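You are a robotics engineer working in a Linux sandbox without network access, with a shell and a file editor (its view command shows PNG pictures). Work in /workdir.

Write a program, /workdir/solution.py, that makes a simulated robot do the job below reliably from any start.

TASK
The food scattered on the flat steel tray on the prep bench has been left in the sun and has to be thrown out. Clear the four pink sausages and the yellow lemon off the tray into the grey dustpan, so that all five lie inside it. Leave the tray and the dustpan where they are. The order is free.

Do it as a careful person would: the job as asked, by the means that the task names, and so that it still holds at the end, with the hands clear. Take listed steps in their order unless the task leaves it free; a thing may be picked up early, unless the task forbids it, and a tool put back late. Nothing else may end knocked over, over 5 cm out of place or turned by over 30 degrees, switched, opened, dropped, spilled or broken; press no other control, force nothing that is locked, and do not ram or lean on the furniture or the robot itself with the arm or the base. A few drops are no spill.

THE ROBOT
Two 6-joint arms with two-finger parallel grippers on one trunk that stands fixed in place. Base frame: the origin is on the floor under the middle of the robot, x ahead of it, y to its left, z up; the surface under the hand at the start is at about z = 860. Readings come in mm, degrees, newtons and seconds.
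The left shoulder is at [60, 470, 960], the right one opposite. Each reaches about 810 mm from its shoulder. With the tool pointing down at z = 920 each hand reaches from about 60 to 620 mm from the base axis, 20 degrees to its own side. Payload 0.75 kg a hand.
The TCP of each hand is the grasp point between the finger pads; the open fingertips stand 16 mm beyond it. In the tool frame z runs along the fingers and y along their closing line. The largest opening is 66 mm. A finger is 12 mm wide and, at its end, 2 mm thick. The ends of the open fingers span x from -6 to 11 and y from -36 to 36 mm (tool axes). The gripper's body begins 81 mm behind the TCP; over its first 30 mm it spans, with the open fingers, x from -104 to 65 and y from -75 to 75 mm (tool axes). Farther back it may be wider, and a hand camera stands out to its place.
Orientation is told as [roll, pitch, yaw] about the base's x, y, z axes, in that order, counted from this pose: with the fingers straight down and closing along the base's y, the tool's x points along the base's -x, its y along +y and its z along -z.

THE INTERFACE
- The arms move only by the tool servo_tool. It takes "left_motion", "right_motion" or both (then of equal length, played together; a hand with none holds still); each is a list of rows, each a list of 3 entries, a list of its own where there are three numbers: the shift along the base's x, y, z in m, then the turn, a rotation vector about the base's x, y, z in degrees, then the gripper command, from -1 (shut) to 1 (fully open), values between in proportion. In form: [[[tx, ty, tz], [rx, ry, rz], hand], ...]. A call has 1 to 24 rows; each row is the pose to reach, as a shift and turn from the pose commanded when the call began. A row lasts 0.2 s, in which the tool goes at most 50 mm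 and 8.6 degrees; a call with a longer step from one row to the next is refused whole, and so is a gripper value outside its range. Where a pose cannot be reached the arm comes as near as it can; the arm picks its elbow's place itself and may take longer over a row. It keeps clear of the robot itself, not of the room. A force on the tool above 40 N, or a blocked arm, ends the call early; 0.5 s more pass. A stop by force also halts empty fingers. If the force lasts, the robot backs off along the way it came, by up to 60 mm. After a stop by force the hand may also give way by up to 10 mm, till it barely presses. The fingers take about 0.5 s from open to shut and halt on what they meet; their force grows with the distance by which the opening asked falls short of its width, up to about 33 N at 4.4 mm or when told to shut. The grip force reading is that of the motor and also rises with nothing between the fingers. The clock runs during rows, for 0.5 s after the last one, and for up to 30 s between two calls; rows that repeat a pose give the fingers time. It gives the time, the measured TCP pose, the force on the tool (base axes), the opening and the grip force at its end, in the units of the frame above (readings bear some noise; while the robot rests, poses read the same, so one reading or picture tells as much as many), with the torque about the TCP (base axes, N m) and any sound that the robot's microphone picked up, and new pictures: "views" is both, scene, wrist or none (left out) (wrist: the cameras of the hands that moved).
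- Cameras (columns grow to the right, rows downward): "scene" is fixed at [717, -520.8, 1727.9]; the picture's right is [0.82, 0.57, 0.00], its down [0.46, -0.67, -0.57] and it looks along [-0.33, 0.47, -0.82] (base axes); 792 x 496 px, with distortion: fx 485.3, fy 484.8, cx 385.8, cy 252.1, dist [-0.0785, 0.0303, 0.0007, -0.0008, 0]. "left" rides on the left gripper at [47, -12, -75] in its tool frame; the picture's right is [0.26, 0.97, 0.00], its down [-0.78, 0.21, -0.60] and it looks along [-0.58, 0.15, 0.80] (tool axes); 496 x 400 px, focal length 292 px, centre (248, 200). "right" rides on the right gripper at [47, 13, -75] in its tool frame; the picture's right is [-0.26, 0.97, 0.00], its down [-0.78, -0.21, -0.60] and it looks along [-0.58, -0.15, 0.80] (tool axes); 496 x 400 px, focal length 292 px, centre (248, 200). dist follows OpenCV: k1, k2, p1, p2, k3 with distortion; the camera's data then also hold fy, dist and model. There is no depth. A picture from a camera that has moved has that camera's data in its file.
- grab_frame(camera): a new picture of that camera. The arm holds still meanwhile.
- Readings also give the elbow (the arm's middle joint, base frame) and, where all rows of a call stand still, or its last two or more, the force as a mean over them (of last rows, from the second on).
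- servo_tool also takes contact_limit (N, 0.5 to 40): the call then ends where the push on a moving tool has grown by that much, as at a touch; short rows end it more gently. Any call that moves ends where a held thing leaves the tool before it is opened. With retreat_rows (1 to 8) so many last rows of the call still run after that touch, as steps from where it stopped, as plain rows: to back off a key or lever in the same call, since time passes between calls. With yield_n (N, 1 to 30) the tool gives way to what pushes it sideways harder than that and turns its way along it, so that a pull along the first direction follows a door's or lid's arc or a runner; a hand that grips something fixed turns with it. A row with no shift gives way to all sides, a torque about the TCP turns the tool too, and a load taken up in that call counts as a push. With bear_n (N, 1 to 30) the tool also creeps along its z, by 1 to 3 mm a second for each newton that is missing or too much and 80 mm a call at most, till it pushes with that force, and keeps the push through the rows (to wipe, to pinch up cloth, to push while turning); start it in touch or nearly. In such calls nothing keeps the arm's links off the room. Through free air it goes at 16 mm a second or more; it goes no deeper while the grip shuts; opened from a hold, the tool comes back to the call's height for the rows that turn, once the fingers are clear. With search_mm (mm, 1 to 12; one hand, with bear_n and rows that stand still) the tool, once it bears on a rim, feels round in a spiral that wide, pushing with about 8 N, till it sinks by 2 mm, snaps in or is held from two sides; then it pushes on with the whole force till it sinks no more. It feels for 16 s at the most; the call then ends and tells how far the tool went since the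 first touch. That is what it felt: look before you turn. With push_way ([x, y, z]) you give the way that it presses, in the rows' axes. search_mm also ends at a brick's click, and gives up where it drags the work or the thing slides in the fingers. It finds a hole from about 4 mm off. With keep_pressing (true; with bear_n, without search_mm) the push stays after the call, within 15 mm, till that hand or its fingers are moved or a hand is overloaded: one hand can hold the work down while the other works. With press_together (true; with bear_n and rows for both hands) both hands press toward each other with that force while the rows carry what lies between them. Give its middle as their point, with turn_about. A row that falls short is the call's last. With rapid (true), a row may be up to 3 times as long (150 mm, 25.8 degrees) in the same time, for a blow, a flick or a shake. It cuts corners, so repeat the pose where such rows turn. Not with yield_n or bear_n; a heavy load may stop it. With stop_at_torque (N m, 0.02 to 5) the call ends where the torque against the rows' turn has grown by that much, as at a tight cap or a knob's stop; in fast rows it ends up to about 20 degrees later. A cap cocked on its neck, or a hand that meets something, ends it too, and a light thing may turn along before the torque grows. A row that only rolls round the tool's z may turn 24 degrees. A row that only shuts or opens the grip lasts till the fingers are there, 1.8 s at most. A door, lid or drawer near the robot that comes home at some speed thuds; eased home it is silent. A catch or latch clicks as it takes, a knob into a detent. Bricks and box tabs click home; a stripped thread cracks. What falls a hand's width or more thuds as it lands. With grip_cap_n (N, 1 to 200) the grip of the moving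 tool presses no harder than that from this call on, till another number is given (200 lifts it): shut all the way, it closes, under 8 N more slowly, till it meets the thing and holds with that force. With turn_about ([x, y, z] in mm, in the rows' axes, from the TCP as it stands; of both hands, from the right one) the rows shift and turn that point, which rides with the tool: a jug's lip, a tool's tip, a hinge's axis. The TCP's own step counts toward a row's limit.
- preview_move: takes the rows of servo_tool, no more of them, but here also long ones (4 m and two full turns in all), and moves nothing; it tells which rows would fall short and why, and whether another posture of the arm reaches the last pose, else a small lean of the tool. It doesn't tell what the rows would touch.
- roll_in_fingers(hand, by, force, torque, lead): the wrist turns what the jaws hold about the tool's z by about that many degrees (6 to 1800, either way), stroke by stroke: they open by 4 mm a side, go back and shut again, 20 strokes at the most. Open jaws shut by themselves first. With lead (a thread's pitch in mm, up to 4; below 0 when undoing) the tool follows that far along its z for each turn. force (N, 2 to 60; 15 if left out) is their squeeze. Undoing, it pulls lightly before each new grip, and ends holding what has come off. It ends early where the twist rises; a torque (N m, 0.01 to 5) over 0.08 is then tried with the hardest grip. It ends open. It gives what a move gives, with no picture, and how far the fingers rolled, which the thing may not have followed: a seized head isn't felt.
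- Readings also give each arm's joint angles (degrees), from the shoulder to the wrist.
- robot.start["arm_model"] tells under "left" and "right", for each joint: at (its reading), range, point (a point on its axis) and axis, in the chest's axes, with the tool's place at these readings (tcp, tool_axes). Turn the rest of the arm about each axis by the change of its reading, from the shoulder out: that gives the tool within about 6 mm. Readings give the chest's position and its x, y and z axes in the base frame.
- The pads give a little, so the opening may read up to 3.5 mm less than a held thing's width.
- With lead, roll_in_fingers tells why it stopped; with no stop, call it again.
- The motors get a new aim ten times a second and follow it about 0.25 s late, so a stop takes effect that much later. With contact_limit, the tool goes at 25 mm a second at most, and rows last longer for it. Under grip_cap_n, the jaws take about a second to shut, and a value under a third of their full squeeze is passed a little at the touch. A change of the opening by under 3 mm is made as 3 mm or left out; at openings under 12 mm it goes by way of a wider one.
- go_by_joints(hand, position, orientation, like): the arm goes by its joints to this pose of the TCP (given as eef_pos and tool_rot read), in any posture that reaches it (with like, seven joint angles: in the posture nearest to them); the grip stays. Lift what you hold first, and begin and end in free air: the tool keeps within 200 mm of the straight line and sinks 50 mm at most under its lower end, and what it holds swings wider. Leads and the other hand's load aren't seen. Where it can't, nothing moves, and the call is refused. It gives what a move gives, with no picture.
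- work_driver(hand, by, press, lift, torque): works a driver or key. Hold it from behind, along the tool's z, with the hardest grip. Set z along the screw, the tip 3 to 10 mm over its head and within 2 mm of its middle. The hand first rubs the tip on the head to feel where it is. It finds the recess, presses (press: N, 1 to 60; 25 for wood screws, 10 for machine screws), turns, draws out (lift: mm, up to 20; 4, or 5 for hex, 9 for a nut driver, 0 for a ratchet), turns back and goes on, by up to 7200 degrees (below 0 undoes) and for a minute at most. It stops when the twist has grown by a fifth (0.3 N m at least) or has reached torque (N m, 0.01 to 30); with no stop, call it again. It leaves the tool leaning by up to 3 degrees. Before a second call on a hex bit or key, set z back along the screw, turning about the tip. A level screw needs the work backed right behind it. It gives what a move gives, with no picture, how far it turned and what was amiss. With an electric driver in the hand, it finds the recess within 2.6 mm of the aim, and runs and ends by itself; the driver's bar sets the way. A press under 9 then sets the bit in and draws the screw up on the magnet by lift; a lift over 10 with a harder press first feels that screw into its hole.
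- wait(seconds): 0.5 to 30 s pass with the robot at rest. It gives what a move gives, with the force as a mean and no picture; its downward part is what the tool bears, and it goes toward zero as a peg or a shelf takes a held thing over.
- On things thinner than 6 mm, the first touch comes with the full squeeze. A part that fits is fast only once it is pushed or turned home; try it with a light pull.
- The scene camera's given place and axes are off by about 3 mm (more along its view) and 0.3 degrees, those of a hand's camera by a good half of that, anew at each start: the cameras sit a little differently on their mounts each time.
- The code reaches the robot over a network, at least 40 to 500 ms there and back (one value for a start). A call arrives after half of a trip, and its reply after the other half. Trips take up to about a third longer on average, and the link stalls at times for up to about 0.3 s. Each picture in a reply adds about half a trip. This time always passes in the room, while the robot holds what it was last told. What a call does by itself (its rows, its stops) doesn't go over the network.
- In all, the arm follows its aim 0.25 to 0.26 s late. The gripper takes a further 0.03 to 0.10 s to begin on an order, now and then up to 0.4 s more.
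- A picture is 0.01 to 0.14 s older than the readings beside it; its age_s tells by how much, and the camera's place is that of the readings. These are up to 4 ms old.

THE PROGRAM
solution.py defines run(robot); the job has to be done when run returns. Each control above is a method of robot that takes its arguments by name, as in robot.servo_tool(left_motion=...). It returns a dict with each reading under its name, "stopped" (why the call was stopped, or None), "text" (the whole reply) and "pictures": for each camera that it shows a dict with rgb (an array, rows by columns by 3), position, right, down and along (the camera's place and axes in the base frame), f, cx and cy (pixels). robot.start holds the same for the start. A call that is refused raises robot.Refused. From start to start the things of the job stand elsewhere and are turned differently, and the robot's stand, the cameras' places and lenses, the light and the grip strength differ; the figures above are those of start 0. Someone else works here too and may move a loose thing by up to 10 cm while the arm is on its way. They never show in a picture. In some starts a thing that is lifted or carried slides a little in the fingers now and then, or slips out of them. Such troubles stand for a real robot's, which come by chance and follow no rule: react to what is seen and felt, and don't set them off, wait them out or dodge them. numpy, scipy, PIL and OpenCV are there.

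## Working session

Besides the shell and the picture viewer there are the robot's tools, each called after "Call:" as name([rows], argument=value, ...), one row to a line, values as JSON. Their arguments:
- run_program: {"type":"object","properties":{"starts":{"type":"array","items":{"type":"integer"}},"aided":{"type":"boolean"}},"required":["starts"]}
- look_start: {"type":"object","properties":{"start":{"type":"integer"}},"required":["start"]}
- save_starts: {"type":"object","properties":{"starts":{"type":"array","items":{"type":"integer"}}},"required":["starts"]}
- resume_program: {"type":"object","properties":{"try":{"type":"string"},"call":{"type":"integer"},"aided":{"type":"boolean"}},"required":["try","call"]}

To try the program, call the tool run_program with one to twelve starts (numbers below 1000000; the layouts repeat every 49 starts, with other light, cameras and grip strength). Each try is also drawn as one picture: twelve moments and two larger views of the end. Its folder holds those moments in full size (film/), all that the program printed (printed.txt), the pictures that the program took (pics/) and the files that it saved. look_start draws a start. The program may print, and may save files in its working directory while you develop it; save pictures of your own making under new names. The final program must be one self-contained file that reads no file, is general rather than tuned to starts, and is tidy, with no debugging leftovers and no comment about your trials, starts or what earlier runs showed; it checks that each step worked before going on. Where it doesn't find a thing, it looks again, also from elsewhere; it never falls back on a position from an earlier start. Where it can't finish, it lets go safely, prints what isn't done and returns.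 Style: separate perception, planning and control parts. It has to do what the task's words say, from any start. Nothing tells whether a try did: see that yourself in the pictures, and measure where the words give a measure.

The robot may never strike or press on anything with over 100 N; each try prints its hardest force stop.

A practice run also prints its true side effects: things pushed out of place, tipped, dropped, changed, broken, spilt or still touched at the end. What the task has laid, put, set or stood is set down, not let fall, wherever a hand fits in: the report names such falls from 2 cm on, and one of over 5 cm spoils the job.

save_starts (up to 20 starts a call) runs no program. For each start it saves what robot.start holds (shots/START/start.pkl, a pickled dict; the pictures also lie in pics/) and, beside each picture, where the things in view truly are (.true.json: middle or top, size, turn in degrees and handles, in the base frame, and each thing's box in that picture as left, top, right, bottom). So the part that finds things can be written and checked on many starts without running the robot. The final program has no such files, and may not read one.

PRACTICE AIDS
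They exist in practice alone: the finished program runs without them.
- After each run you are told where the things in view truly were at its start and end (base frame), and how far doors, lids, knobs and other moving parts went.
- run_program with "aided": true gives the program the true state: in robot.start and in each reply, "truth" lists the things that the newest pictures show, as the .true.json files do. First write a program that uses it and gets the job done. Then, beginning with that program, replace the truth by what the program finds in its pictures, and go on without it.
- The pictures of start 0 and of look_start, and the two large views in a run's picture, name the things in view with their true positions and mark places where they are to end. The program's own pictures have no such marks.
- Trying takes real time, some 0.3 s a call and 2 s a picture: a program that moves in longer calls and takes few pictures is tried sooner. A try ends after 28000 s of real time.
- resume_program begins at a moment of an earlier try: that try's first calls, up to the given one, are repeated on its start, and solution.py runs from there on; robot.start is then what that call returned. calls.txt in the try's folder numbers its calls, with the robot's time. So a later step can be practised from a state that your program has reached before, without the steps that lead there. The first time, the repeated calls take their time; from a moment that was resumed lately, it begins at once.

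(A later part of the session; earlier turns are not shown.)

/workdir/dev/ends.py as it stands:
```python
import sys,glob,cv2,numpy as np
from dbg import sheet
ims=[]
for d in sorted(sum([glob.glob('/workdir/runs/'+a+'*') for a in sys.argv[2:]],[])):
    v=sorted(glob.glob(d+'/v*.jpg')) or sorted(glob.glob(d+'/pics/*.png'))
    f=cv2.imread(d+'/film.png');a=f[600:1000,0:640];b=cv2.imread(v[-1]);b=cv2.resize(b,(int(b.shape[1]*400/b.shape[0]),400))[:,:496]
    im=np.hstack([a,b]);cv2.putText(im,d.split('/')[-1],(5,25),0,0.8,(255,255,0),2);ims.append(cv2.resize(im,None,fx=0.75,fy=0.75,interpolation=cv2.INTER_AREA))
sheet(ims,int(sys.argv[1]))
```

```bash
cd /workdir/dev; for d in ../runs/016_*; do echo "== $(basename $d) $(grep -c '  look' $d/trace.txt) $(grep -c STEP $d/trace.txt)"; grep -E "STEP|DROP|APPROACH -> False|X.*\[|stopped|verify|search$|slip|grip . 0 \{'grip.* -> [0-9]\.|INSPECT ->" $d/trace.txt | sed 's/ cpu=[0-9.]*//; s/  */ /g; s/\(look.*X[+.X]*\) \[.*/\1/; s/move.*stopped/stopped/' | cut -c1-130; done; python ends.py 2 016
```

```text
== 016_start61 84 10
STEP right sausage 1 0 at [ 352.6 -189.8 875.9 1.3 -0.2 0. ] 
DROP sausage 0.38 [ 486.3 -145. 947.6 4.5 -0.6 6.8]
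STEP right sausage 2 0 at [ 359.9 -130.6 875.8 -2.9 -0. 0. ] 
DROP sausage 0.79 [633.3 -90. 950.9 4.5 -0.5 16.8]
STEP right sausage 1 0 at [ 481.6 -141.8 876.2 6. -0.1 0.1] 
APPROACH -> False
VIEW [ 481.6 -143. 876.4] search
STEP right sausage 1 0 at [ 481.6 -142. 876. 7.1 -0. 0. ] 
STEP right sausage 3 0 at [346.1 -5.2 876.3 0.7 -0.3 0.2] 
DROP sausage 0.38 [454.2 -6. 948.6 4.6 -0.3 9.7]
STEP right sausage 4 0 at [351.4 48.8 876.6 -0.6 0.1 0.3] 
DROP sausage 0.65 [526.8 10.4 947.3 5.2 -0.2 12.1]
STEP right sausage 3 180 at [ 444.4 22.8 876.6 -165.3 0.2 0.1] 
STEP right sausage 4 0 at [500.8 5.4 895.3 38.6 -13.7 -1.7] 
STEP right lemon 0 0 at [345.4 -65.6 893. -10.8 -3.1 0. ] 
DROP lemon 0.53 [478.2 -94.8 961.4 5.6 -1.9 7.7]
STEP right lemon 0 0 at [436.1 -19.1 886.8 19.2 -3.9 -0. ] 
INSPECT -> True
== 016_start63 118 13
STEP right sausage 2 0 at [347.8 -38.6 876.6 1.7 -0.1 -0. ] 
DROP sausage 0.8 [611.1 -16.6 947.8 27.2 -4.8 5. ]
STEP left sausage 3 0 at [347.8 201.3 875.7 0.3 0.1 -0. ] relay to [347.8 -38.6 875.9 1.7 0. 0. ]
STEP left sausage 1 0 at [342.4 146.6 876.6 2.1 -0.1 0.1] 
DROP sausage 0.62 [548.1 82. 955.3 -4.2 1.8 -12. ]
STEP left sausage 4 0 at [357.3 21.6 875.8 -1.9 0. 0.3] 
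DROP sausage 0.51 [529.6 26.6 955.1 -12.1 -4.6 -2.9]
STEP left sausage 3 0 at [348.4 -36.7 876. -0.1 -0.1 0.5] 
DROP sausage 0.42 [496.3 -12.5 956.6 -10.3 -3.7 -1.7]
STEP right sausage 3 0 at [489.3 -17. 876. -0.3 0. -0. ] 
 stopped in row 8 (right hand): the held thing left the tool; the commanded pose is now the measured one
 look 50 right t=358 +.++X+
VIEW [650.3 -40.4 875.9] search
STEP left sausage 1 180 at [ 539. 112.6 875. -141.7 -0.7 0. ] relay to [ 347.8 -38.6 875.9 -178.3 0. 0. ]
 stopped in row 13 (left hand): the held thing left the tool; the commanded pose is now the measured one
STEP right sausage 1 180 at [321.9 -25.3 875.8 173.3 -0. 0. ] 
STEP left sausage 4 180 at [ 544.4 72.7 878.5 -161.9 -2.1 0. ] relay to [ 347.8 -38.6 875.9 -178.3 0. 0. ]
STEP right sausage 4 180 at [ 345.4 -41.1 876. -177.4 -0. 0. ] 
 look 88 right t=602 +.++X+
VIEW [570.6 -6.6 875.8] search
STEP left sausage 3 180 at [ 592.2 40.3 875.9 -168.4 0.2 -0. ] 
STEP right lemon 0 0 at [347.4 76.9 889.8 -2.8 -2.1 0. ] 
DROP lemon 0.78 [539.3 -45.5 963. 18.1 4.2 -17.7]
 look 106 right t=705 +++X+X
VIEW [596.7 5.7 879.4] search
STEP right lemon 0 0 at [554.5 -34.7 914.8 4. 16.2 0. ] 
INSPECT -> True
== 016_start66 96 14
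STEP left sausage 1 0 at [346.6 198.9 876.3 0.7 -0.2 -0. ] 
APPROACH -> False
STEP left sausage 1 0 at [295.8 229.1 875.6 -0.2 -0.5 0.1] 
DROP sausage 0.35 [437.1 172.4 949.4 -18.1 -1.8 5.9]
STEP left sausage 2 0 at [341.9 144.5 876.5 2.4 -0.2 0.1] 
DROP sausage 0.5 [517.5 105.2 950.4 -24.2 -3.1 8.4]
STEP left sausage 1 0 at [430.2 175.7 877.6 -17.9 -0.2 0.3] 
STEP left sausage 3 0 at [358.2 18.7 876.2 -1.4 -0.2 0.1] 
DROP sausage 0.39 [472.6 11.6 952.6 -9.3 -1.3 -6. ]
STEP left sausage 4 0 at [347.6 -40.3 876.8 2. -0.1 0.3] 
DROP sausage 0.36 [461. -28.1 952. -5.2 -0.7 -6.6]
STEP left sausage 4 0 at [454.9 -33.9 876. -8.8 -0. 0. ] 
STEP left sausage 2 180 at [547.2 135.4 875.7 136.6 -0.1 -0.1] 
APPROACH -> False
STEP left sausage 3 180 at [493.7 -25.4 876.4 146. -0.4 0.1] 
APPROACH -> False
STEP left sausage 2 0 at [534.9 116.4 877.4 -12.5 -0.7 -0. ] 
APPROACH -> False
STEP left sausage 2 180 at [546. 120.3 875.8 155.6 -0.3 0.1] 
STEP left sausage 3 0 at [488.4 8. 888.5 -10.3 -3.6 9.3] 
STEP left lemon 0 0 at [343.1 70.2 891.4 -2.4 -0.5 0. ] 
DROP lemon 0.46 [444.3 57.8 963.2 -32.3 0.2 -6.5]
STEP left lemon 0 180 at [348. -2.2 892.5 119.9 0. -0. ] 
INSPECT -> True
== 016_start70 79 12
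STEP left sausage 4 0 at [354.3 195.2 875.2 -0.2 -0.1 -0.1] 
DROP sausage 0.43 [495.9 158.2 949.6 -25.4 -2.2 1.8]
STEP left sausage 4 0 at [443.7 103.4 876. -62.7 0. 0. ] 
STEP left sausage 3 0 at [363.8 15.6 876.3 -1.5 0.1 0.2] 
DROP sausage 0.56 [561.1 97.8 949.1 -20.2 -1. 0.5]
STEP left sausage 2 0 at [347.9 142.5 876.1 2.2 -0. 0.4] 
DROP sausage 0.54 [478.4 110. 952. -2. -2.2 -8.9]
STEP left sausage 2 0 at [467.8 114.1 875.9 -9.9 -0. 0. ] 
APPROACH -> False
STEP left sausage 2 0 at [443.5 116.4 876.5 -3. -0. 0.1] 
APPROACH -> False
STEP left sausage 2 0 at [467.3 114.7 876.9 -9.5 -0.3 0.1] 
STEP left sausage 1 0 at [351.5 -42.6 876.2 1. 0.1 0.2] 
APPROACH -> False
STEP left sausage 1 0 at [392.1 -36.9 876.6 9.1 0. 0.3] 
APPROACH -> False
STEP left sausage 1 0 at [417.2 -34.4 876.9 2.4 -0. 0.3] 
DROP sausage 0.79 [658.5 117. 950.6 -29.1 -1.9 -3.5]
STEP left lemon 0 0 at [342.8 80.8 891.4 6.3 -3.4 0. ] 
DROP lemon 0.47 [523.4 119. 964.3 -15.7 -12. 0.7]
STEP left lemon 0 180 at [511.6 125.1 919.5 161.7 9.1 -0. ] 
 look 73 left t=288 ++.X..
 look 74 left t=294 ...X..
 look 75 left t=298 ++.X.+
 look 76 left t=299 ++.X.+
 look 77 left t=308 +++X++
VIEW [622.4 65.7 876.4] search
INSPECT -> True
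```

View /workdir/dev/m0.png

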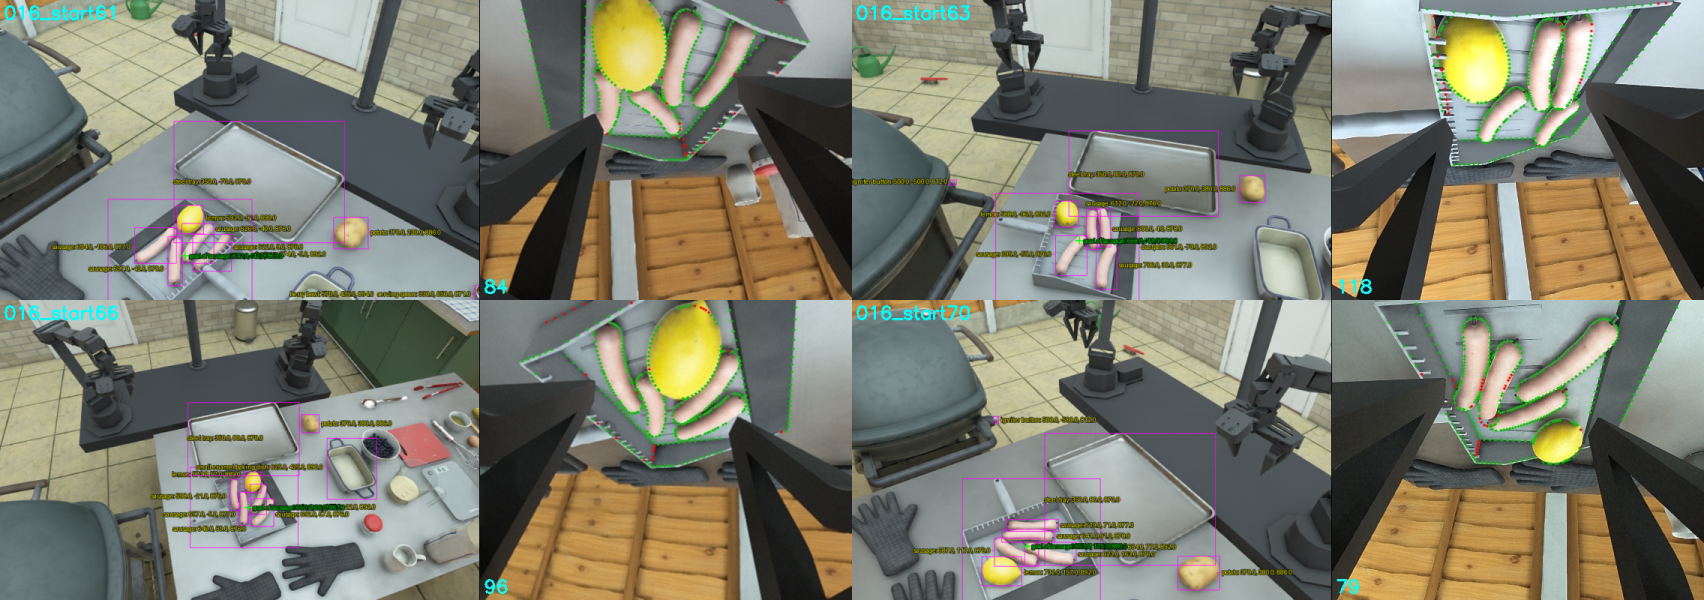

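```bash
cd /workdir/dev; cat build.sh; wc -l src/*.py; cat src/10_geometry.py src/20_shapes.py
```

```text
#!/bin/bash
cd /workdir/dev; cat src/*.py > sol.py; cp sol.py ../solution.py
for f in "$@"; do cat $f >> ../solution.py; done
  129 src/10_geometry.py
  163 src/20_shapes.py
  507 src/30_perception.py
  348 src/40_planning.py
  102 src/50_control.py
  248 src/60_job.py
 1497 total
"""Clears four sausages and a lemon off a tray into a dustpan.

Lengths are in mm, angles in degrees, and poses are 4 x 4 matrices in the base frame.
The parts: geometry, shapes, perception, planning, control and the job itself.
"""
from collections import Counter, namedtuple
from itertools import product

import cv2
import numpy as np
from scipy.ndimage import map_coordinates
from scipy.spatial.transform import Rotation

# ================================================================ geometry

BENCH = 860.0
HANDS = ("left", "right")
SIDE = {"left": 1, "right": -1}
OTHER = {"left": "right", "right": "left"}
UPPER_ARM, FOREARM, WRIST_TO_TCP = np.hypot(300.0, 60.0), 300.0, 200.0
OPEN = 66.0
X, Y, Z = np.eye(3)
DOWN = np.diag([-1.0, 1.0, -1.0, 1.0])


def norm(v):
    return np.sqrt(np.einsum("...i,...i", v, v))


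def unit(v):
    return v / np.maximum(norm(v), 1e-9)[..., None]


def ramp(value, zero, one):
    return np.clip((value - zero) / (one - zero), 0, 1)


def turn(axis, angle):
    """Rotation about the x, y or z axis (0, 1 or 2); the angle may be an array."""
    cos, sin = np.cos(np.radians(angle)), np.sin(np.radians(angle))
    i, j = (axis + 1) % 3, (axis + 2) % 3
    pose = np.zeros(np.shape(angle) + (4, 4)) + np.eye(4)
    pose[..., i, i], pose[..., i, j], pose[..., j, i], pose[..., j, j] = cos, -sin, sin, cos
    return pose


def shift(vector):
    pose = np.zeros(np.shape(vector)[:-1] + (4, 4)) + np.eye(4)
    pose[..., :3, 3] = vector
    return pose


def pose_of(six):
    """The pose given by x, y, z, yaw, pitch and roll."""
    six = np.asarray(six, float)
    return shift(six[..., :3]) @ turn(2, six[..., 3]) @ turn(1, six[..., 4]) @ turn(0, six[..., 5])


def six_of(pose):
    return np.r_[pose[:3, 3], Rotation.from_matrix(pose[:3, :3]).as_euler("ZYX", degrees=True)]


def tool_pose(position, heading=0.0, pitch=0.0):
    """Fingers down, then pitched outward towards the heading."""
    return pose_of([*position, heading, -pitch, 0.0]) @ DOWN


def inverse(pose):
    return np.linalg.inv(pose)


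def carry(pose, points):
    return points @ np.swapaxes(pose[..., :3, :3], -1, -2) + pose[..., None, :3, 3]


def difference(start, end):
    """Shift and rotation vector, along the base's axes, that lead from start to end."""
    spin = Rotation.from_matrix(end[:3, :3] @ start[:3, :3].T).as_rotvec(degrees=True)
    return np.r_[end[:3, 3] - start[:3, 3], spin]


def displaced(pose, change):
    moved = shift(pose[:3, 3] + change[:3])
    moved[:3, :3] = Rotation.from_rotvec(change[3:], degrees=True).as_matrix() @ pose[:3, :3]
    return moved


def between(start, end, longest, widest):
    """Even steps from start to end, none longer or turning wider than given."""
    change = difference(start, end)
    count = int(max(norm(change[:3]) / longest, norm(change[3:]) / widest)) + 1
    return [displaced(start, change * (step + 1) / count) for step in range(count)]


def shoulder_at(side):
    return np.multiply.outer(side, 470 * Y) + [60, 0, 960]


def forward(hand, joints):
    """The tool's pose at these six joint angles."""
    waist, shoulder, elbow, twist, bend, roll = joints
    return (shift(shoulder_at(SIDE[hand])) @ turn(2, waist) @ turn(1, shoulder) @ shift(UPPER_ARM * Z)
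            @ turn(1, elbow - 90) @ shift(FOREARM * X) @ turn(0, twist) @ turn(1, bend)
            @ turn(0, roll) @ shift(WRIST_TO_TCP * X) @ turn(1, 90))


def wrist_offset(side, tool):
    return tool[..., :3, 3] - WRIST_TO_TCP * tool[..., :3, 2] - shoulder_at(side)


def joints_of(hand, tool):
    """The joint angles, elbow up, that give this pose of the tool."""
    x, y, z = np.moveaxis(wrist_offset(SIDE[hand], tool), -1, 0)
    cosine = (x * x + y * y + z * z - UPPER_ARM ** 2 - FOREARM ** 2) / (2 * UPPER_ARM * FOREARM)
    elbow = np.arccos(np.clip(cosine, -1, 1))
    rise = np.arctan2(FOREARM * np.sin(elbow), UPPER_ARM + FOREARM * np.cos(elbow))
    arm = np.degrees([np.arctan2(y, x), np.arctan2(np.hypot(x, y), z) - rise, elbow])
    m = turn(1, 90 - arm[1] - arm[2]) @ turn(2, -arm[0]) @ tool @ turn(1, -90)
    wrist = np.degrees([np.arctan2(m[..., 1, 0], -m[..., 2, 0]),
                        np.arccos(np.clip(m[..., 0, 0], -1, 1)),
                        np.arctan2(m[..., 0, 1], m[..., 0, 2])])
    return np.moveaxis(np.concatenate([arm, wrist]), 0, -1)


def read_pose(reply, hand):
    roll, pitch, yaw = reply[hand + "_tool_rot"]
    return pose_of([*reply[hand + "_eef_pos"], yaw, pitch, roll]) @ DOWN


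# ================================================================ shapes

DARK, PINK, YELLOW = range(3)
TRAY_FLOOR, TRAY_RIM = BENCH + 4.0, BENCH + 20.0


class Food:
    """A body of round sections along its x axis, which may be bent sideways."""

    def __init__(self, name, signal, x, radii, bend, core):
        self.name, self.signal, self.bend = name, signal, bend
        self.radius, self.length = radii.max(), np.abs(x).max()
        self.spine = self.centre_line(x)
        self.core = self.centre_line(np.linspace(-core, core, 7))
        tangent = unit(np.gradient(self.spine, axis=0))
        run, rise = unit(np.c_[np.gradient(x), np.gradient(radii)]).T
        self.inner = np.minimum(radii * run, np.minimum(x - x[0], x[-1] - x))
        angles = np.radians(np.arange(0, 361, 10))[:, None, None]
        radial = np.cos(angles) * np.cross(Z, tangent) + np.sin(angles) * Z
        self.mesh = np.dstack([self.spine + radii[:, None] * radial,
                               run[:, None] * radial - rise[:, None] * tangent])

    def centre_line(self, x):
        x = np.asarray(x, float)
        return np.stack([x, self.bend * (0.4 - (x / self.length) ** 2), 0 * x], -1)

    def gap(self, points):
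        """Distance of points, given in the body's frame, from its surface."""
        end = self.core[-1, 0]
        return norm(points - self.centre_line(np.clip(points[..., 0], -end, end))) - self.radius

    def outline(self, eye):
        """Points of the silhouette seen from the eye, and their outward normals."""
        facing, found = ((eye - self.mesh[..., :3]) * self.mesh[..., 3:]).sum(-1), []
        for one, two in ((np.s_[:-1], np.s_[1:]), (np.s_[:, :-1], np.s_[:, 1:])):
            turns = facing[one] * facing[two] < 0
            part = (facing[one][turns] / (facing[one] - facing[two])[turns])[:, None]
            found.append(self.mesh[one][turns] * (1 - part) + self.mesh[two][turns] * part)
        return np.hsplit(np.vstack(found), 2)

    def hides(self, eye, points):
        rays, centres = points - eye, self.spine - eye
        depth = unit(rays) @ centres.T
        miss = np.sqrt(np.maximum(norm(centres) ** 2 - depth ** 2, 0))
        return ((miss < self.inner - 0.7) & (depth < norm(rays)[:, None])).any(1)


def sausage_shape():
    angle = np.radians(np.arange(4, 90, 12.0))
    end, cap = 47.5 + 9.9 * np.cos(angle), 11.85 * np.sin(angle)
    middle = np.linspace(-47.5, 47.5, 23)
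    return Food("sausage", PINK, np.r_[-end, middle, end[::-1]],
                np.r_[cap, np.full(len(middle), 11.85), cap[::-1]], bend=8.9, core=49.0)


def lemon_shape():
    angle = np.radians(np.arange(3, 180, 4.5))
    return Food("lemon", YELLOW, -39.2 * np.cos(angle), 28.3 * np.sin(angle), bend=0.0, core=16.0)


class Wireframe:
    """Straight edges, each bounding a dark face: (start, end, way out of it, normal, count)."""
    signal = DARK

    def __init__(self, edges):
        samples = [(point, unit(np.subtract(end, start)), out, face)
                   for start, end, out, face, count in edges
                   for point in np.linspace(start, end, count + 2)[1:-1]]
        self.points, self.tangent, self.out, self.face = map(np.array, zip(*samples))

    def outline(self, eye):
        sight = unit(eye - self.points)
        normals = unit(np.cross(self.tangent, sight))
        normals *= np.sign((normals * self.out).sum(-1))[:, None]
        facing = (sight * self.face).sum(-1) > 0.05
        return self.points[facing], normals[facing]

    def hides(self, eye, points):
        return np.zeros(len(points), bool)


class Dustpan(Wireframe):
    """x runs from the handle to the lip, and z up from the bench."""
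    name = "dustpan"
    BACK, KNEE, LIP, WALL_END, FRONT = -45.5, 6.0, 126.0, 159.0, 171.4
    HALF, WALL, FLOOR, TOP = 122.7, 5.0, 5.0, 48.0
    HANDLE_END, HANDLE_HALF, HANDLE_TOP, COMB = -172.0, 12.0, 64.0, 12.0
    LIP_MIDDLE = (LIP + FRONT) / 2 * X

    def __init__(self):
        inside = self.HALF - self.WALL
        edges = [((x, -half, z), (x, half, z), out, face, 24) for x, half, z, out, face in (
            (self.FRONT, 120, 0.5, X, Z), (self.LIP, inside, self.FLOOR, -X, Z),
            (self.BACK + self.WALL, inside, self.FLOOR, -Z, X),
            (self.BACK + self.WALL, inside, self.TOP, Z, X),
            (self.BACK, self.HALF, 0, -Z, -X), (self.BACK, self.HALF, self.TOP, Z, -X))]
        for side in (-1, 1):
            y = side * self.HALF
            edges += [((self.WALL_END - 8, y, 1), (self.FRONT, y, 1), side * Y, Z, 6),
                      ((self.BACK, y, 0), (self.BACK, y, self.TOP), side * Y, -X - side * Y, 8)]
            for y, face, foot, end in ((side * inside, -side * Y, self.FLOOR, self.LIP),
                                       (side * self.HALF, side * Y, 0, self.WALL_END)):
                knee = (self.KNEE, y, self.TOP)
                edges += [((self.BACK, y, foot), (end, y, foot), -Z, face, 16),
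                          ((self.BACK, y, self.TOP), knee, Z, face, 6),
                          (knee, (self.WALL_END, y, 4), Z, face, 16)]
        super().__init__(edges)

    def wall_height(self, x):
        return np.interp(x, [self.KNEE, self.WALL_END], [self.TOP, 4])

    def gaps(self, points):
        """Signed distances of points from the side walls, the back wall and the handle."""
        x, y, z = points[..., 0], np.abs(points[..., 1]), points[..., 2]

        def box(x0, x1, y0, y1, top):
            beyond = np.stack([np.maximum(x0 - x, x - x1), np.maximum(y0 - y, y - y1), z - top], -1)
            return norm(np.maximum(beyond, 0)) + np.minimum(beyond.max(-1), 0)

        return [box(self.BACK, self.WALL_END, self.HALF - self.WALL, self.HALF, self.wall_height(x)),
                box(self.BACK, self.BACK + self.WALL + self.COMB, -99, self.HALF, self.TOP),
                box(self.HANDLE_END, self.BACK + self.WALL, -99, self.HANDLE_HALF, self.HANDLE_TOP)]

    def hides(self, eye, points):
        rays, hidden = eye - points, np.zeros(len(points), bool)
        side = self.HALF - self.WALL / 2
        for axis, wall in ((0, self.BACK + self.WALL / 2), (1, side), (1, -side)):
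            gap = wall - points[:, axis]
            part = gap / np.where(np.abs(rays[:, axis]) < 1e-6, 1e-6, rays[:, axis])
            x, y, z = (points + part[:, None] * rays).T
            hidden |= ((part > 0) & (part < 1) & (np.abs(gap) > self.WALL) & (x > self.BACK - 1)
                       & (x < self.WALL_END) & (np.abs(y) < self.HALF + 1)
                       & (z < self.wall_height(x) + 1))
        return hidden


SAUSAGE, LEMON, DUSTPAN = sausage_shape(), lemon_shape(), Dustpan()
FOOD = [LEMON] + 4 * [SAUSAGE]

# Where the axis of a held thing lies in the tool frame.
GRIP_POINT = {SAUSAGE: np.array([4.0, 0.0, 9.5]), LEMON: np.array([4.0, 0.0, 4.0])}

# One finger in the tool frame, with y counted outward from its pad.
BLADE = np.array([[8.2, 1.8, 16.9], [15.5, 12.9, -15], [-1, -0.1, 15.8], [-16.6, 4.2, -25],
                  [8.2, -0.1, 15.8], [22, 23, -44], [-28, 7, -55], [24, 0, -55]])
KNUCKLE = np.array([[27, 5, -45], [27, 30, -45], [31, 5, -55], [31, 30, -55],
                    [-28, 7, -55], [0, 45, -55], [24, 0, -64]])


def on_fingers(points, width):
    """These points of one finger, on both fingers at this opening."""
    outward = points + np.multiply.outer(width / 2, Y)[..., None, :]
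    return np.stack([outward, outward * [1, -1, 1]], -3)


def finger_edges(width):
    edges = []
    for side, (tip, back, low_tip, low_back, pad, *_) in zip((1, -1), on_fingers(BLADE, width)):
        edges += [(tip, back, X, -Z, 10), (low_tip, low_back, -X - side * Y, -Z, 10),
                  (pad, low_tip, Z - side * Y, -Z, 4)]
    return Wireframe(edges)
```

```bash
cd /workdir/dev; cat src/30_perception.py
```

```text
# ================================================================ perception

PLAN_CELL = 2.5
PLAN = np.dstack(np.meshgrid(np.arange(130, 950, PLAN_CELL), np.arange(-500, 500, PLAN_CELL)))


def sample(image, pixels):
    return map_coordinates(image, [pixels[..., 1], pixels[..., 0]], order=1, mode="nearest")


class View:
    """One picture: its lens, its colour signals and the pixels that the robot leaves free."""

    def __init__(self, reply, camera):
        picture = reply["pictures"][camera]
        self.camera, self.distortion = camera, picture.get("dist")
        self.focal = np.array([picture["f"], picture.get("fy", picture["f"])])
        self.centre = np.array([picture["cx"], picture["cy"]])
        self.given = shift(picture["position"])
        self.given[:3, :3] = Rotation.from_matrix(
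            np.array([picture[key] for key in ("right", "down", "along")]).T).as_matrix()
        self.grain = 2.0 if camera == "scene" else 5.0
        red, green, blue = colours = self.balanced(picture["rgb"])
        pink = np.maximum(red - green - 0.4 * np.maximum(green - blue, 0), 0) / (0.1 * red + 7)
        closed = cv2.morphologyEx(pink, cv2.MORPH_CLOSE, np.ones((11, 11)))
        pink = np.where(picture["rgb"][..., 0] > 250, closed, pink)
        yellow = np.maximum(np.minimum(red, green) - blue, 0) / (0.3 * green + 25)
        self.signals = np.array([-np.log(colours.mean(0) + 10) / 0.3, pink, yellow], np.float32)
        self.shades = np.log(colours + 30)
        redness, warmth = np.log((red + 5) / (green + 5)), np.log((green + 5) / (blue + 5))
        self.tints = {PINK: ramp(pink, 0.2, 0.7) * ramp(redness, 0.5, 0.38)
                      * ramp(warmth - 0.6 * redness, 0.14, 0.06) * ramp(red, 70, 130),
                      YELLOW: ramp(warmth - 2 * np.abs(redness - 0.07), 0.2, 0.45)
                      * ramp(yellow, 0.5, 1.0)}
        self.free = np.zeros(picture["rgb"].shape[:2], np.uint8)
        self.free[3:-3, 3:-3] = 1
        if camera == "scene":
            self.mask_arms(reply)
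        else:
            self.width = reply[camera + "_gripper_width"]
            self.mount = inverse(read_pose(reply, camera)) @ self.given

    @staticmethod
    def balanced(rgb):
        """The smoothed colour channels, after a white balance on the grey surfaces."""
        smooth = cv2.GaussianBlur(rgb.astype(np.float32), (0, 0), 0.8)
        red, green, blue = cv2.split(smooth)
        cast = np.log((smooth[..., ::2] + 4) / (green[..., None] + 4))
        grey = (smooth.min(-1) > 70) & (smooth.max(-1) < 250) & (np.abs(cast) < [0.2, 0.13]).all(-1)
        if grey.sum() > 500:
            unclipped = np.clip((255 - green) / 20, 0, 1)
            red = red * np.exp(-np.median(cast[grey, 0]) * unclipped)
            blue = blue * np.exp(-np.median(cast[grey, 1]) * unclipped)
        return np.array([red, green, blue], np.float32)

    def mask_arms(self, reply):
        for hand in HANDS:
            tool, elbow = read_pose(reply, hand), reply[hand + "_elbow"]
            tip, palm, wrist = carry(tool, np.outer([0, -90, -WRIST_TO_TCP], Z))
            shoulder = shoulder_at(SIDE[hand])
            for ends, radii in (((shoulder, elbow), (45, 45)), ((elbow, wrist), (45, 45)),
                                ((wrist, palm), (60, 95)), ((palm, tip), (70, 35))):
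                self.blot(self.free, self.given, np.linspace(*ends, 12), np.linspace(*radii, 12))

    def blot(self, mask, camera, centres, radii):
        """Clears from a mask what these balls cover."""
        depths = (centres - camera[:3, 3]) @ camera[:3, 2]
        for (u, v), depth, radius in zip(self.project(camera, centres), depths, radii):
            if depth > 2 * radius:
                cv2.circle(mask, (int(u), int(v)), int(self.focal[0] * radius / depth), 0, -1)

    def mask_fingers(self, mount):
        covered = np.zeros_like(self.free)
        for part in (*on_fingers(BLADE, self.width), *on_fingers(KNUCKLE, self.width)):
            cv2.fillConvexPoly(covered, cv2.convexHull(self.project(mount, part).astype(np.int32)), 1)
        self.free[cv2.dilate(covered, np.ones((11, 11))) > 0] = 0

    def project(self, camera, points):
        local = (points - camera[..., None, :3, 3]) @ camera[..., :3, :3]
        depth = np.maximum(local[..., 2], 1.0)
        x, y = local[..., 0] / depth, local[..., 1] / depth
        if self.distortion is not None:
            k1, k2, p1, p2, k3 = self.distortion
            r = np.minimum(x * x + y * y, 2)
            gain = 1 + r * (k1 + r * (k2 + r * k3))
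            x, y = (x * gain + 2 * p1 * x * y + p2 * (r + 2 * x * x),
                    y * gain + 2 * p2 * x * y + p1 * (r + 2 * y * y))
        return np.stack([x, y], -1) * self.focal + self.centre

    def index(self, pixels):
        u, v = np.moveaxis(np.clip(np.rint(pixels), 0, np.array(self.free.shape[::-1]) - 1), -1, 0)
        return v.astype(int), u.astype(int)

    def shows(self, pixels):
        return self.free[self.index(pixels)] > 0

    def trace(self, camera, points, normals):
        """Pixels of outline points, their outward directions, and pixels gained that way per mm."""
        pixels = self.project(camera, points)
        slopes = np.stack([(self.project(camera, points + 0.1 * axis) - pixels) / 0.1
                           for axis in np.eye(3)], -1)
        along = np.einsum("nij,nj->ni", slopes, np.cross(normals, unit(points - camera[:3, 3])))
        outward = unit(along[:, ::-1] * [-1, 1])
        outward *= np.sign(np.einsum("ni,nij,nj->n", outward, slopes, normals))[:, None]
        return pixels, outward, np.einsum("ni,nij->nj", outward, slopes)

    def nearest_edges(self, signal, pixels, outward, reach, masked):
        """How far outward of each pixel the signal falls off most steeply, and a weight 0 to 1."""
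        steps = np.arange(-reach - 2, reach + 3)
        line = pixels[:, None] + steps[:, None] * outward[:, None]
        profile = sample(self.signals[signal], line)
        fall = profile[:, :-2] - profile[:, 2:]
        if signal != DARK and self.camera != "scene":
            shades = np.stack([sample(shade, line) for shade in self.shades], -1)
            contrast = np.maximum(norm(shades[:, :-2] - shades[:, 2:]) - 0.05, 0)
            fall = np.maximum(fall, -0.05) + 0.6 * contrast / (contrast + 0.25)
        before, at, after = fall[:, :-2], fall[:, 1:-1], fall[:, 2:]
        peak = (at >= before) & (at >= after)
        if masked:
            peak &= self.shows(line[:, :-4]) & self.shows(line[:, 4:])
        best = (at * peak * (1 - 0.5 * (steps[2:-2] / (reach + 1)) ** 2)).argmax(1)
        before, at, after, peak = (a[np.arange(len(best)), best] for a in (before, at, after, peak))
        fine = np.clip(0.5 * (before - after) / np.minimum(before - 2 * at + after, -1e-6), -0.5, 0.5)
        return best - reach + fine, peak * np.clip((at - 0.08) / 0.25, 0, 1)

    def support(self, signal, pixels, outward):
        """How well the picture's edges run along each of a batch of outlines."""
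        image = cv2.GaussianBlur(self.signals[signal], (0, 0), 1.5)
        fall = -np.dstack([cv2.Sobel(image, -1, 1, 0), cv2.Sobel(image, -1, 0, 1)]) / 4
        fall = cv2.GaussianBlur(fall * (self.free / (norm(fall) + 0.15))[..., None], (0, 0), 1.5)
        return (fall[self.index(pixels)] * outward).sum((-1, -2))

    def plan_view(self, camera, image, height):
        """The image as seen from above on a level plane; zero where it isn't in view."""
        points = np.dstack([PLAN, np.full(PLAN.shape[:2], height)])
        pixels = self.project(camera, points)
        usable = self.shows(pixels) & (unit(points - camera[:3, 3])[..., 2] < -0.35)
        plan = cv2.remap(image, pixels.astype(np.float32), None, cv2.INTER_LINEAR)
        return cv2.GaussianBlur(plan * usable, (0, 0), 1.0)


def best_matches(plan, pattern, level, stride, count):
    """The best places (x, y, yaw) for a pattern's middle among the cells above a level."""
    cells = np.argwhere(plan[::stride, ::stride] > level) * stride
    yaws, pad = np.arange(0, 180, 6), 70
    padded = np.pad(plan, pad)
    middles = (cells + pad) @ [padded.shape[1], 1]

    def mean(x0, x1, y0, y1):
        spots = [(x, y, 0) for x in np.linspace(x0, x1, 2 + (x1 - x0) // 20)
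                 for y in np.linspace(y0, y1, 2 + (y1 - y0) // 20)]
        steps = np.rint(carry(turn(2, yaws), np.array(spots)) / PLAN_CELL).astype(int)
        return sum(padded.take(middles[:, None] + step)
                   for step in (steps @ [1, padded.shape[1], 0]).T) / len(spots)

    values, places, best = pattern(mean), PLAN[tuple(cells.T)], []
    while len(best) < count and values.size and values.max() > 0.4:
        cell, yaw = np.unravel_index(values.argmax(), values.shape)
        best.append((*places[cell], yaws[yaw]))
        values[norm(places - places[cell]) < 8 * stride + 12] = 0
    return best


def lip_pattern(mean):
    lip = np.minimum(mean(-14, 14, -108, -10), mean(-14, 14, 10, 108))
    around = np.maximum(mean(-42, -30, -95, 95), mean(30, 42, -95, 95))
    beside = mean(-14, 14, -148, -132) + mean(-14, 14, 132, 148)
    return lip - 0.7 * around - 0.15 * beside


def sausage_pattern(mean):
    flanks = mean(-50, 50, -30, -22) + mean(-50, 50, 22, 30)
    ends = mean(-85, -70, -8, 8) + mean(70, 85, -8, 8)
    return np.minimum(mean(-52, 0, -7, 7), mean(0, 52, -7, 7)) - 0.35 * (flanks + ends)


def lemon_pattern(mean):
    flanks = mean(-25, 25, -55, -42) + mean(-25, 25, 42, 55)
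    ends = mean(-70, -55, -15, 15) + mean(55, 70, -15, 15)
    return mean(-33, 33, -20, 20) - 0.25 * (flanks + ends)


class Thing:
    """A shape and its six numbers in the state: its pose in the base frame, or in its holder's."""

    def __init__(self, shape, slot):
        self.shape, self.slot = shape, slot
        self.known, self.verified, self.holder, self.last_pose = False, False, None, None


Edges = namedtuple("Edges", "thing offsets weights jacobian")


class Fit:
    """A state, with how many points of each outline are in view and how many lie on edges."""

    def __init__(self, state, covariance, edges, close):
        self.state, self.covariance, self.seen, self.matched = state, covariance, Counter(), Counter()
        for thing, offsets, weights, _ in edges:
            if thing:
                self.seen[thing], self.matched[thing] = len(offsets), weights @ (np.abs(offsets) < close)

    def evidence(self, thing):
        return 1.6 * self.matched[thing] - 0.6 * self.seen[thing]

    def doubtful(self, share):
        """The things in view of whose outline less than this share was found."""
        return [thing for thing, seen in self.seen.items()
                if seen >= (60 if thing.shape is DUSTPAN else 20) and self.matched[thing] < share * seen]

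    def confirmed(self):
        return [thing for thing, seen in self.seen.items() if self.matched[thing] > max(12, 0.45 * seen)]


class World:
    """A Kalman filter over the poses of the things and the errors of the cameras and joints.

    It is updated by fitting the things' outlines to the edges in each picture, so the hands are
    known best relative to what they have just looked at.
    """
    WOBBLE = np.array([1.5, 1.5, 1.5, 0.4, 0.4, 0.4])
    RESTING = np.array([15.0, 15.0, 1.5, 12.0, 1.0, 2.0])
    LEANING = np.array([15.0, 15.0, 12.0, 12.0, 12.0, 20.0])
    FLAT = np.array([15.0, 15.0, 0.1, 6.0, 0.02, 0.02])
    RESTLESS = {DUSTPAN: [0.3, 0.3, 0.0, 0.1, 0.0, 0.0], SAUSAGE: [0.4, 0.4, 0.1, 0.4, 0.1, 0.4],
                LEMON: [1.2, 1.2, 0.2, 5.0, 0.3, 0.0]}
    NUDGED = {DUSTPAN: [2.0, 2.0, 0.0, 0.7, 0.0, 0.0], SAUSAGE: [2.0, 2.0, 0.3, 2.0, 0.3, 0.3],
              LEMON: [2.0, 2.0, 0.3, 2.0, 0.3, 0.0]}
    GRASPED = np.array([3.0, 2.0, 3.0, 4.0, 6.0, 6.0])
    SLIDING = np.array([1.5, 0.5, 1.5, 2.0, 3.0, 3.0])
    RELEASED = {SAUSAGE: [6.0, 6.0, 2.0, 6.0, 2.0, 3.0], LEMON: [12.0, 12.0, 1.5, 12.0, 2.0, 1.0]}

    def __init__(self, reply):
        self.state, self.covariance = np.zeros(0), np.zeros((0, 0))
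        self.scene_error = self.allot([3, 3, 3, 0.3, 0.3, 0.3])
        self.joint_error = {hand: self.allot([1.5, 1.5, 2, 2.5, 2.5, 2.5]) for hand in HANDS}
        self.wobble = {hand: self.allot(self.WOBBLE) for hand in HANDS}
        self.mount_error = {hand: self.allot([1.3, 1.3, 1.3]) for hand in HANDS}
        self.pan = Thing(DUSTPAN, self.allot(self.FLAT))
        self.food = [Thing(shape, self.allot(self.RESTING)) for shape in FOOD]
        self.joints = {hand: joints_of(hand, read_pose(reply, hand)) for hand in HANDS}

    def allot(self, spread):
        slot = len(self.state) + np.arange(len(spread))
        self.state = np.pad(self.state, (0, len(slot)))
        self.covariance = np.pad(self.covariance, (0, len(slot)))
        self.covariance[slot, slot] = np.square(spread)
        return slot

    def put(self, thing, pose, spread, holder=None):
        self.state[thing.slot] = six_of(pose)
        self.covariance[thing.slot] = self.covariance[:, thing.slot] = 0
        self.covariance[thing.slot, thing.slot] = np.square(spread)
        thing.known, thing.holder = True, holder

    def grasp(self, thing, hand):
        self.put(thing, inverse(self.tool(hand) @ DOWN) @ self.pose(thing), self.GRASPED, hand)

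    def forget(self, thing):
        if thing.known:
            thing.last_pose = self.pose(thing)
            thing.known, thing.verified, thing.holder = False, False, None

    def loosen(self, thing, spread):
        self.covariance[thing.slot, thing.slot] += np.square(spread)

    def known(self):
        return [thing for thing in [self.pan] + self.food if thing.known]

    def missing(self):
        return [thing for thing in [self.pan] + self.food if not thing.known]

    def held(self, hand):
        return [thing for thing in self.food if thing.holder == hand]

    def tool(self, hand, state=None):
        """Where the tool truly is."""
        state = self.state if state is None else state
        pose = forward(hand, self.joints[hand] + state[self.joint_error[hand]])
        return displaced(pose, state[self.wobble[hand]])

    def joints_for(self, hand, tool):
        """What the joints read when the tool truly has this pose."""
        steady = displaced(tool, -self.state[self.wobble[hand]])
        return joints_of(hand, steady) - self.state[self.joint_error[hand]]

    def pose(self, thing, state=None):
        state = self.state if state is None else state
        own = pose_of(state[thing.slot])
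        return self.tool(thing.holder, state) @ DOWN @ own if thing.holder else own

    def camera(self, view, state=None):
        state = self.state if state is None else state
        if view.camera == "scene":
            return displaced(view.given, state[self.scene_error])
        return self.tool(view.camera, state) @ shift(state[self.mount_error[view.camera]]) @ view.mount

    def follow(self, reply):
        """Takes in new readings; the part of the error that depends on posture fades with travel."""
        for hand in HANDS:
            joints, slot = joints_of(hand, read_pose(reply, hand)), self.wobble[hand]
            kept = np.exp(-norm(joints - self.joints[hand]) / 60)
            self.joints[hand] = joints
            self.state[slot] *= kept
            self.covariance[slot] *= kept
            self.covariance[:, slot] *= kept
            self.covariance[slot, slot] += (1 - kept ** 2) * self.WOBBLE ** 2

    def observe(self, reply, camera):
        """Updates all from one picture; returns the things that it clearly confirms."""
        view = View(reply, camera)
        if camera != "scene":
            view.mask_fingers(shift(self.state[self.mount_error[camera]]) @ view.mount)
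        for thing in self.known():
            self.loosen(thing, self.SLIDING if thing.holder else self.RESTLESS[thing.shape])
        fit = self.fit(view, self.state)
        if camera != "scene" and fit.doubtful(0.75):
            fit = max(fit, self.fit(view, self.aim_search(view)), key=self.merit)
        gone = [thing for thing in fit.doubtful(0.3) if self.absent(view, fit.state, thing)]
        for thing in gone:
            self.forget(thing)
        fit = self.fit(view, fit.state) if gone else fit
        self.state, self.covariance = fit.state, fit.covariance
        for thing in self.missing():
            fit = self.find(view, thing, fit)
        for thing in fit.doubtful(0.75):
            if thing.holder and thing.shape is LEMON:
                continue
            if thing in fit.doubtful(0.55) or not (thing.holder or thing is self.pan):
                fit = self.find(view, thing, fit)
        for thing in fit.confirmed():
            thing.verified |= camera != "scene"
        return fit.confirmed()

    def merit(self, fit):
        change = fit.state - self.state
        return sum(fit.matched.values()) - change @ np.linalg.solve(self.covariance, change)

    def absent(self, view, state, thing):
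        """Whether a thing without edges also lacks its colour where its middle is in view."""
        if thing.holder or thing is self.pan:
            return not thing.holder
        pixels = view.project(self.camera(view, state), carry(self.pose(thing, state), thing.shape.core))
        colour = sample(view.signals[thing.shape.signal], pixels[view.shows(pixels)])
        return len(colour) >= 3 and np.mean(colour > 0.5) < 0.4

    def outlines(self, view, state, only=None):
        """For each known thing, the traced points of its outline that are in plain view."""
        camera, things = self.camera(view, state), self.known()
        poses = {thing: self.pose(thing, state) for thing in things}
        eyes = {thing: (inverse(poses[thing]) @ camera)[:3, 3] for thing in things}
        for thing in [only] if only else things:
            points, normals = thing.shape.outline(eyes[thing])
            points, normals = carry(poses[thing], points), normals @ poses[thing][:3, :3].T
            sight = camera[:3, 3] - points
            clear = view.shows(view.project(camera, points)) & (sight[:, 2] > 0.55 * norm(sight) - 85)
            for other in things:
                clear &= ~other.shape.hides(eyes[other], carry(inverse(poses[other]), points))
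            cells = view.project(camera, points[clear]) // view.grain @ [1, 1000]
            kept = np.flatnonzero(clear)[np.unique(cells, return_index=True)[1]]
            if len(kept):
                yield thing, points[kept], *view.trace(camera, points[kept], normals[kept])

    def sensitivity(self, pose_at, state, slots, points, gains):
        """How far points that ride on a pose move in the picture as the state changes."""
        pose, result = pose_at(state), np.zeros((len(points), len(state)))
        levers = np.c_[gains, np.radians(np.cross(points - pose[:3, 3], gains))]
        for slot in slots:
            nudged = state.copy()
            nudged[slot] += 0.01
            result[:, slot] = levers @ difference(pose, pose_at(nudged)) / 0.01
        return result

    def hand_slots(self, hand):
        return np.r_[self.joint_error[hand], self.wobble[hand]] if hand else np.zeros(0, int)

    def measure(self, view, state, reach):
        """How far the picture's edges lie from the outlines of the things and of the fingers."""
        camera, rows = self.camera(view, state), []
        slots = (self.scene_error if view.camera == "scene" else
                 np.r_[self.hand_slots(view.camera), self.mount_error[view.camera]])
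        for thing, points, pixels, outward, gains in self.outlines(view, state):
            offsets, weights = view.nearest_edges(thing.shape.signal, pixels, outward, reach, True)
            if thing.shape is not DUSTPAN:
                depths = np.outer(norm(gains) * thing.shape.radius, [0.35, 0.7]) - offsets[:, None]
                inside = pixels[:, None] - depths[..., None] * outward[:, None]
                weights *= ramp(sample(view.signals[thing.shape.signal], inside).max(1), 0.1, 0.4)
            own = np.r_[thing.slot, self.hand_slots(thing.holder)]
            jacobian = (self.sensitivity(lambda s: self.pose(thing, s), state, own, points, gains)
                        - self.sensitivity(lambda s: self.camera(view, s), state, slots, points, gains))
            rows.append(Edges(thing, offsets, weights, jacobian))
        if view.camera != "scene" and view.width > 50:
            slot = self.mount_error[view.camera]
            mount = shift(state[slot]) @ view.mount
            pixels, outward, gains = view.trace(mount, *finger_edges(view.width).outline(mount[:3, 3]))
            offsets, weights = view.nearest_edges(DARK, pixels, outward, reach, False)
            jacobian = np.zeros((len(pixels), len(state)))
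            jacobian[:, slot] = -gains
            weights *= (np.abs(pixels - view.centre) < view.centre).all(1)
            rows.append(Edges(None, offsets, weights, jacobian))
        return rows

    def fit(self, view, state):
        prior = information = inverse(self.covariance)
        rows = []
        for reach in (6, 4, 3, 3, 2) if view.camera == "scene" else (18, 12, 8, 5, 3, 3):
            rows = self.measure(view, state, reach)
            if not rows:
                break
            offsets, weights, jacobian = (np.concatenate(part) for part in list(zip(*rows))[1:])
            step, noise = np.zeros(len(state)), 2.0 if view.camera == "scene" else 3.5
            for _ in range(4):
                trust = weights / (1 + ((offsets - jacobian @ step) * 3 / reach) ** 2) / noise ** 2
                information = prior + jacobian.T @ (jacobian * trust[:, None])
                step = np.linalg.solve(information,
                                       jacobian.T @ (trust * offsets) - prior @ (state - self.state))
            state = state + step
        return Fit(state, inverse(information), rows, 1.0 if view.camera == "scene" else 2.5)

    def aim_search(self, view):
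        """The state at which a hand camera, turned by a few degrees, best explains the edges."""
        hand, angles = view.camera, np.arange(-7.2, 7.3, 0.8)
        tool, camera = self.tool(hand), self.camera(view)
        spins = np.stack(np.meshgrid(angles, angles, angles[::2]), -1).reshape(-1, 3) @ camera[:3, :3].T
        turned = shift(np.tile(tool[:3, 3], (len(spins), 1)))
        turned[:, :3, :3] = Rotation.from_rotvec(spins, degrees=True).as_matrix() @ tool[:3, :3]
        cameras = turned @ inverse(tool) @ camera
        scores = sum(view.support(thing.shape.signal, view.project(cameras, points), outward)
                     for thing, points, _, outward, _ in self.outlines(view, self.state)
                     if not thing.holder)
        state = self.state.copy()
        state[self.wobble[hand][3:]] += spins[np.argmax(scores * np.exp(-norm(spins) ** 2 / 400))]
        return state

    def dustpan_guesses(self, view):
        dark = np.clip(view.signals[DARK] - np.median(view.signals[DARK]), -2, 2)
        plan = view.plan_view(self.camera(view), dark, BENCH + 3)
        guesses = [pose_of([x, y, BENCH, yaw + flip, 0, 0]) @ shift(-DUSTPAN.LIP_MIDDLE)
                   for x, y, yaw in best_matches(plan, lip_pattern, -0.5, 3, 5) for flip in (0, 180)]
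        earlier = [] if self.pan.last_pose is None else [self.pan.last_pose]
        return [self.slid(view, guess) for guess in guesses] + earlier

    def food_guesses(self, view, thing):
        """Poses at which the picture shows this thing's colour, where no other thing lies."""
        camera, shape, unexplained = self.camera(view), thing.shape, view.free.copy()
        for other in self.food:
            if other.known and other is not thing:
                view.blot(unexplained, camera, carry(self.pose(other), other.shape.spine),
                          other.shape.inner + 2)
        height = TRAY_FLOOR + shape.radius
        plan = view.plan_view(camera, view.tints[shape.signal] * unexplained, height)
        pattern, flips = (sausage_pattern, (0, 180)) if shape is SAUSAGE else (lemon_pattern, (0,))
        guesses = [pose_of([x, y, height, yaw + flip, 0, 0])
                   for x, y, yaw in best_matches(plan, pattern, 0.3, 1, 3) for flip in flips]
        if not thing.known:
            return guesses
        pose = self.pose(thing)
        return ([guess for guess in guesses if norm((guess - pose)[:3, 3]) < 70]
                + [pose @ shift(along * X) for along in (-28, -12, 12, 28)])

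    def held_guesses(self, view, thing):
        """The likeliest poses in the hand of a thing that has slid or swung between the fingers."""
        pose, pinch = pose_of(self.state[thing.slot]), shift(-GRIP_POINT[thing.shape])
        guesses = [pinch @ pose_of([x, 0, z, 0, swing, 0]) @ inverse(pinch) @ pose
                   for x, z, swing in product((-7, 0, 7), (-7, 0), range(-48, 91, 8))]

        def support(guess):
            state = self.state.copy()
            state[thing.slot] = six_of(guess)
            return sum((view.nearest_edges(thing.shape.signal, pixels, outward, 5, True)[1] - 0.5).sum()
                       for _, _, pixels, outward, _ in self.outlines(view, state, thing))

        return sorted(guesses, key=support)[-4:]

    def slid(self, view, pose):
        """The pose near this one at which the dustpan best explains the edges."""
        camera = self.camera(view)
        eye = (inverse(pose) @ camera)[:3, 3]
        points, normals = DUSTPAN.outline(eye)
        clear = ~DUSTPAN.hides(eye, points)
        outward = view.trace(inverse(pose) @ camera, points[clear], normals[clear])[1]
        grid = np.meshgrid(np.arange(-12, 13, 4), np.arange(-60, 61, 4), 0, np.arange(-6, 6.1, 1.5), 0, 0)
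        changes = pose_of(np.stack(grid, -1).reshape(-1, 6))
        poses = pose @ shift(DUSTPAN.LIP_MIDDLE) @ changes @ shift(-DUSTPAN.LIP_MIDDLE)
        return poses[view.support(DARK, view.project(camera, carry(poses, points[clear])), outward).argmax()]

    def find(self, view, thing, fit):
        """Tries new guesses at a thing; adopts and returns a clearly better fit, else the given one."""
        if thing is self.pan:
            guesses, spreads, least = self.dustpan_guesses(view), [self.FLAT], 60
        elif thing.holder:
            guesses, spreads, least = self.held_guesses(view, thing), [self.GRASPED], 14
        else:
            guesses, spreads, least = self.food_guesses(view, thing), [self.RESTING], 24
            spreads += [] if thing.known or view.camera == "scene" else [self.LEANING]
        known, rivals = thing.known, []
        for spread in spreads:
            for guess in [] if rivals else guesses:
                self.state, self.covariance = fit.state.copy(), fit.covariance.copy()
                self.put(thing, guess, spread, thing.holder)
                rival = self.fit(view, self.state)
                if (rival.matched[thing] > max(least, 0.55 * rival.seen[thing])
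                        and rival.evidence(thing) > 1.1 * fit.evidence(thing) + 7):
                    rivals.append(rival)
        fit = max(rivals, key=lambda rival: rival.evidence(thing), default=fit)
        self.state, self.covariance, thing.known = fit.state, fit.covariance, known or bool(rivals)
        return fit
```

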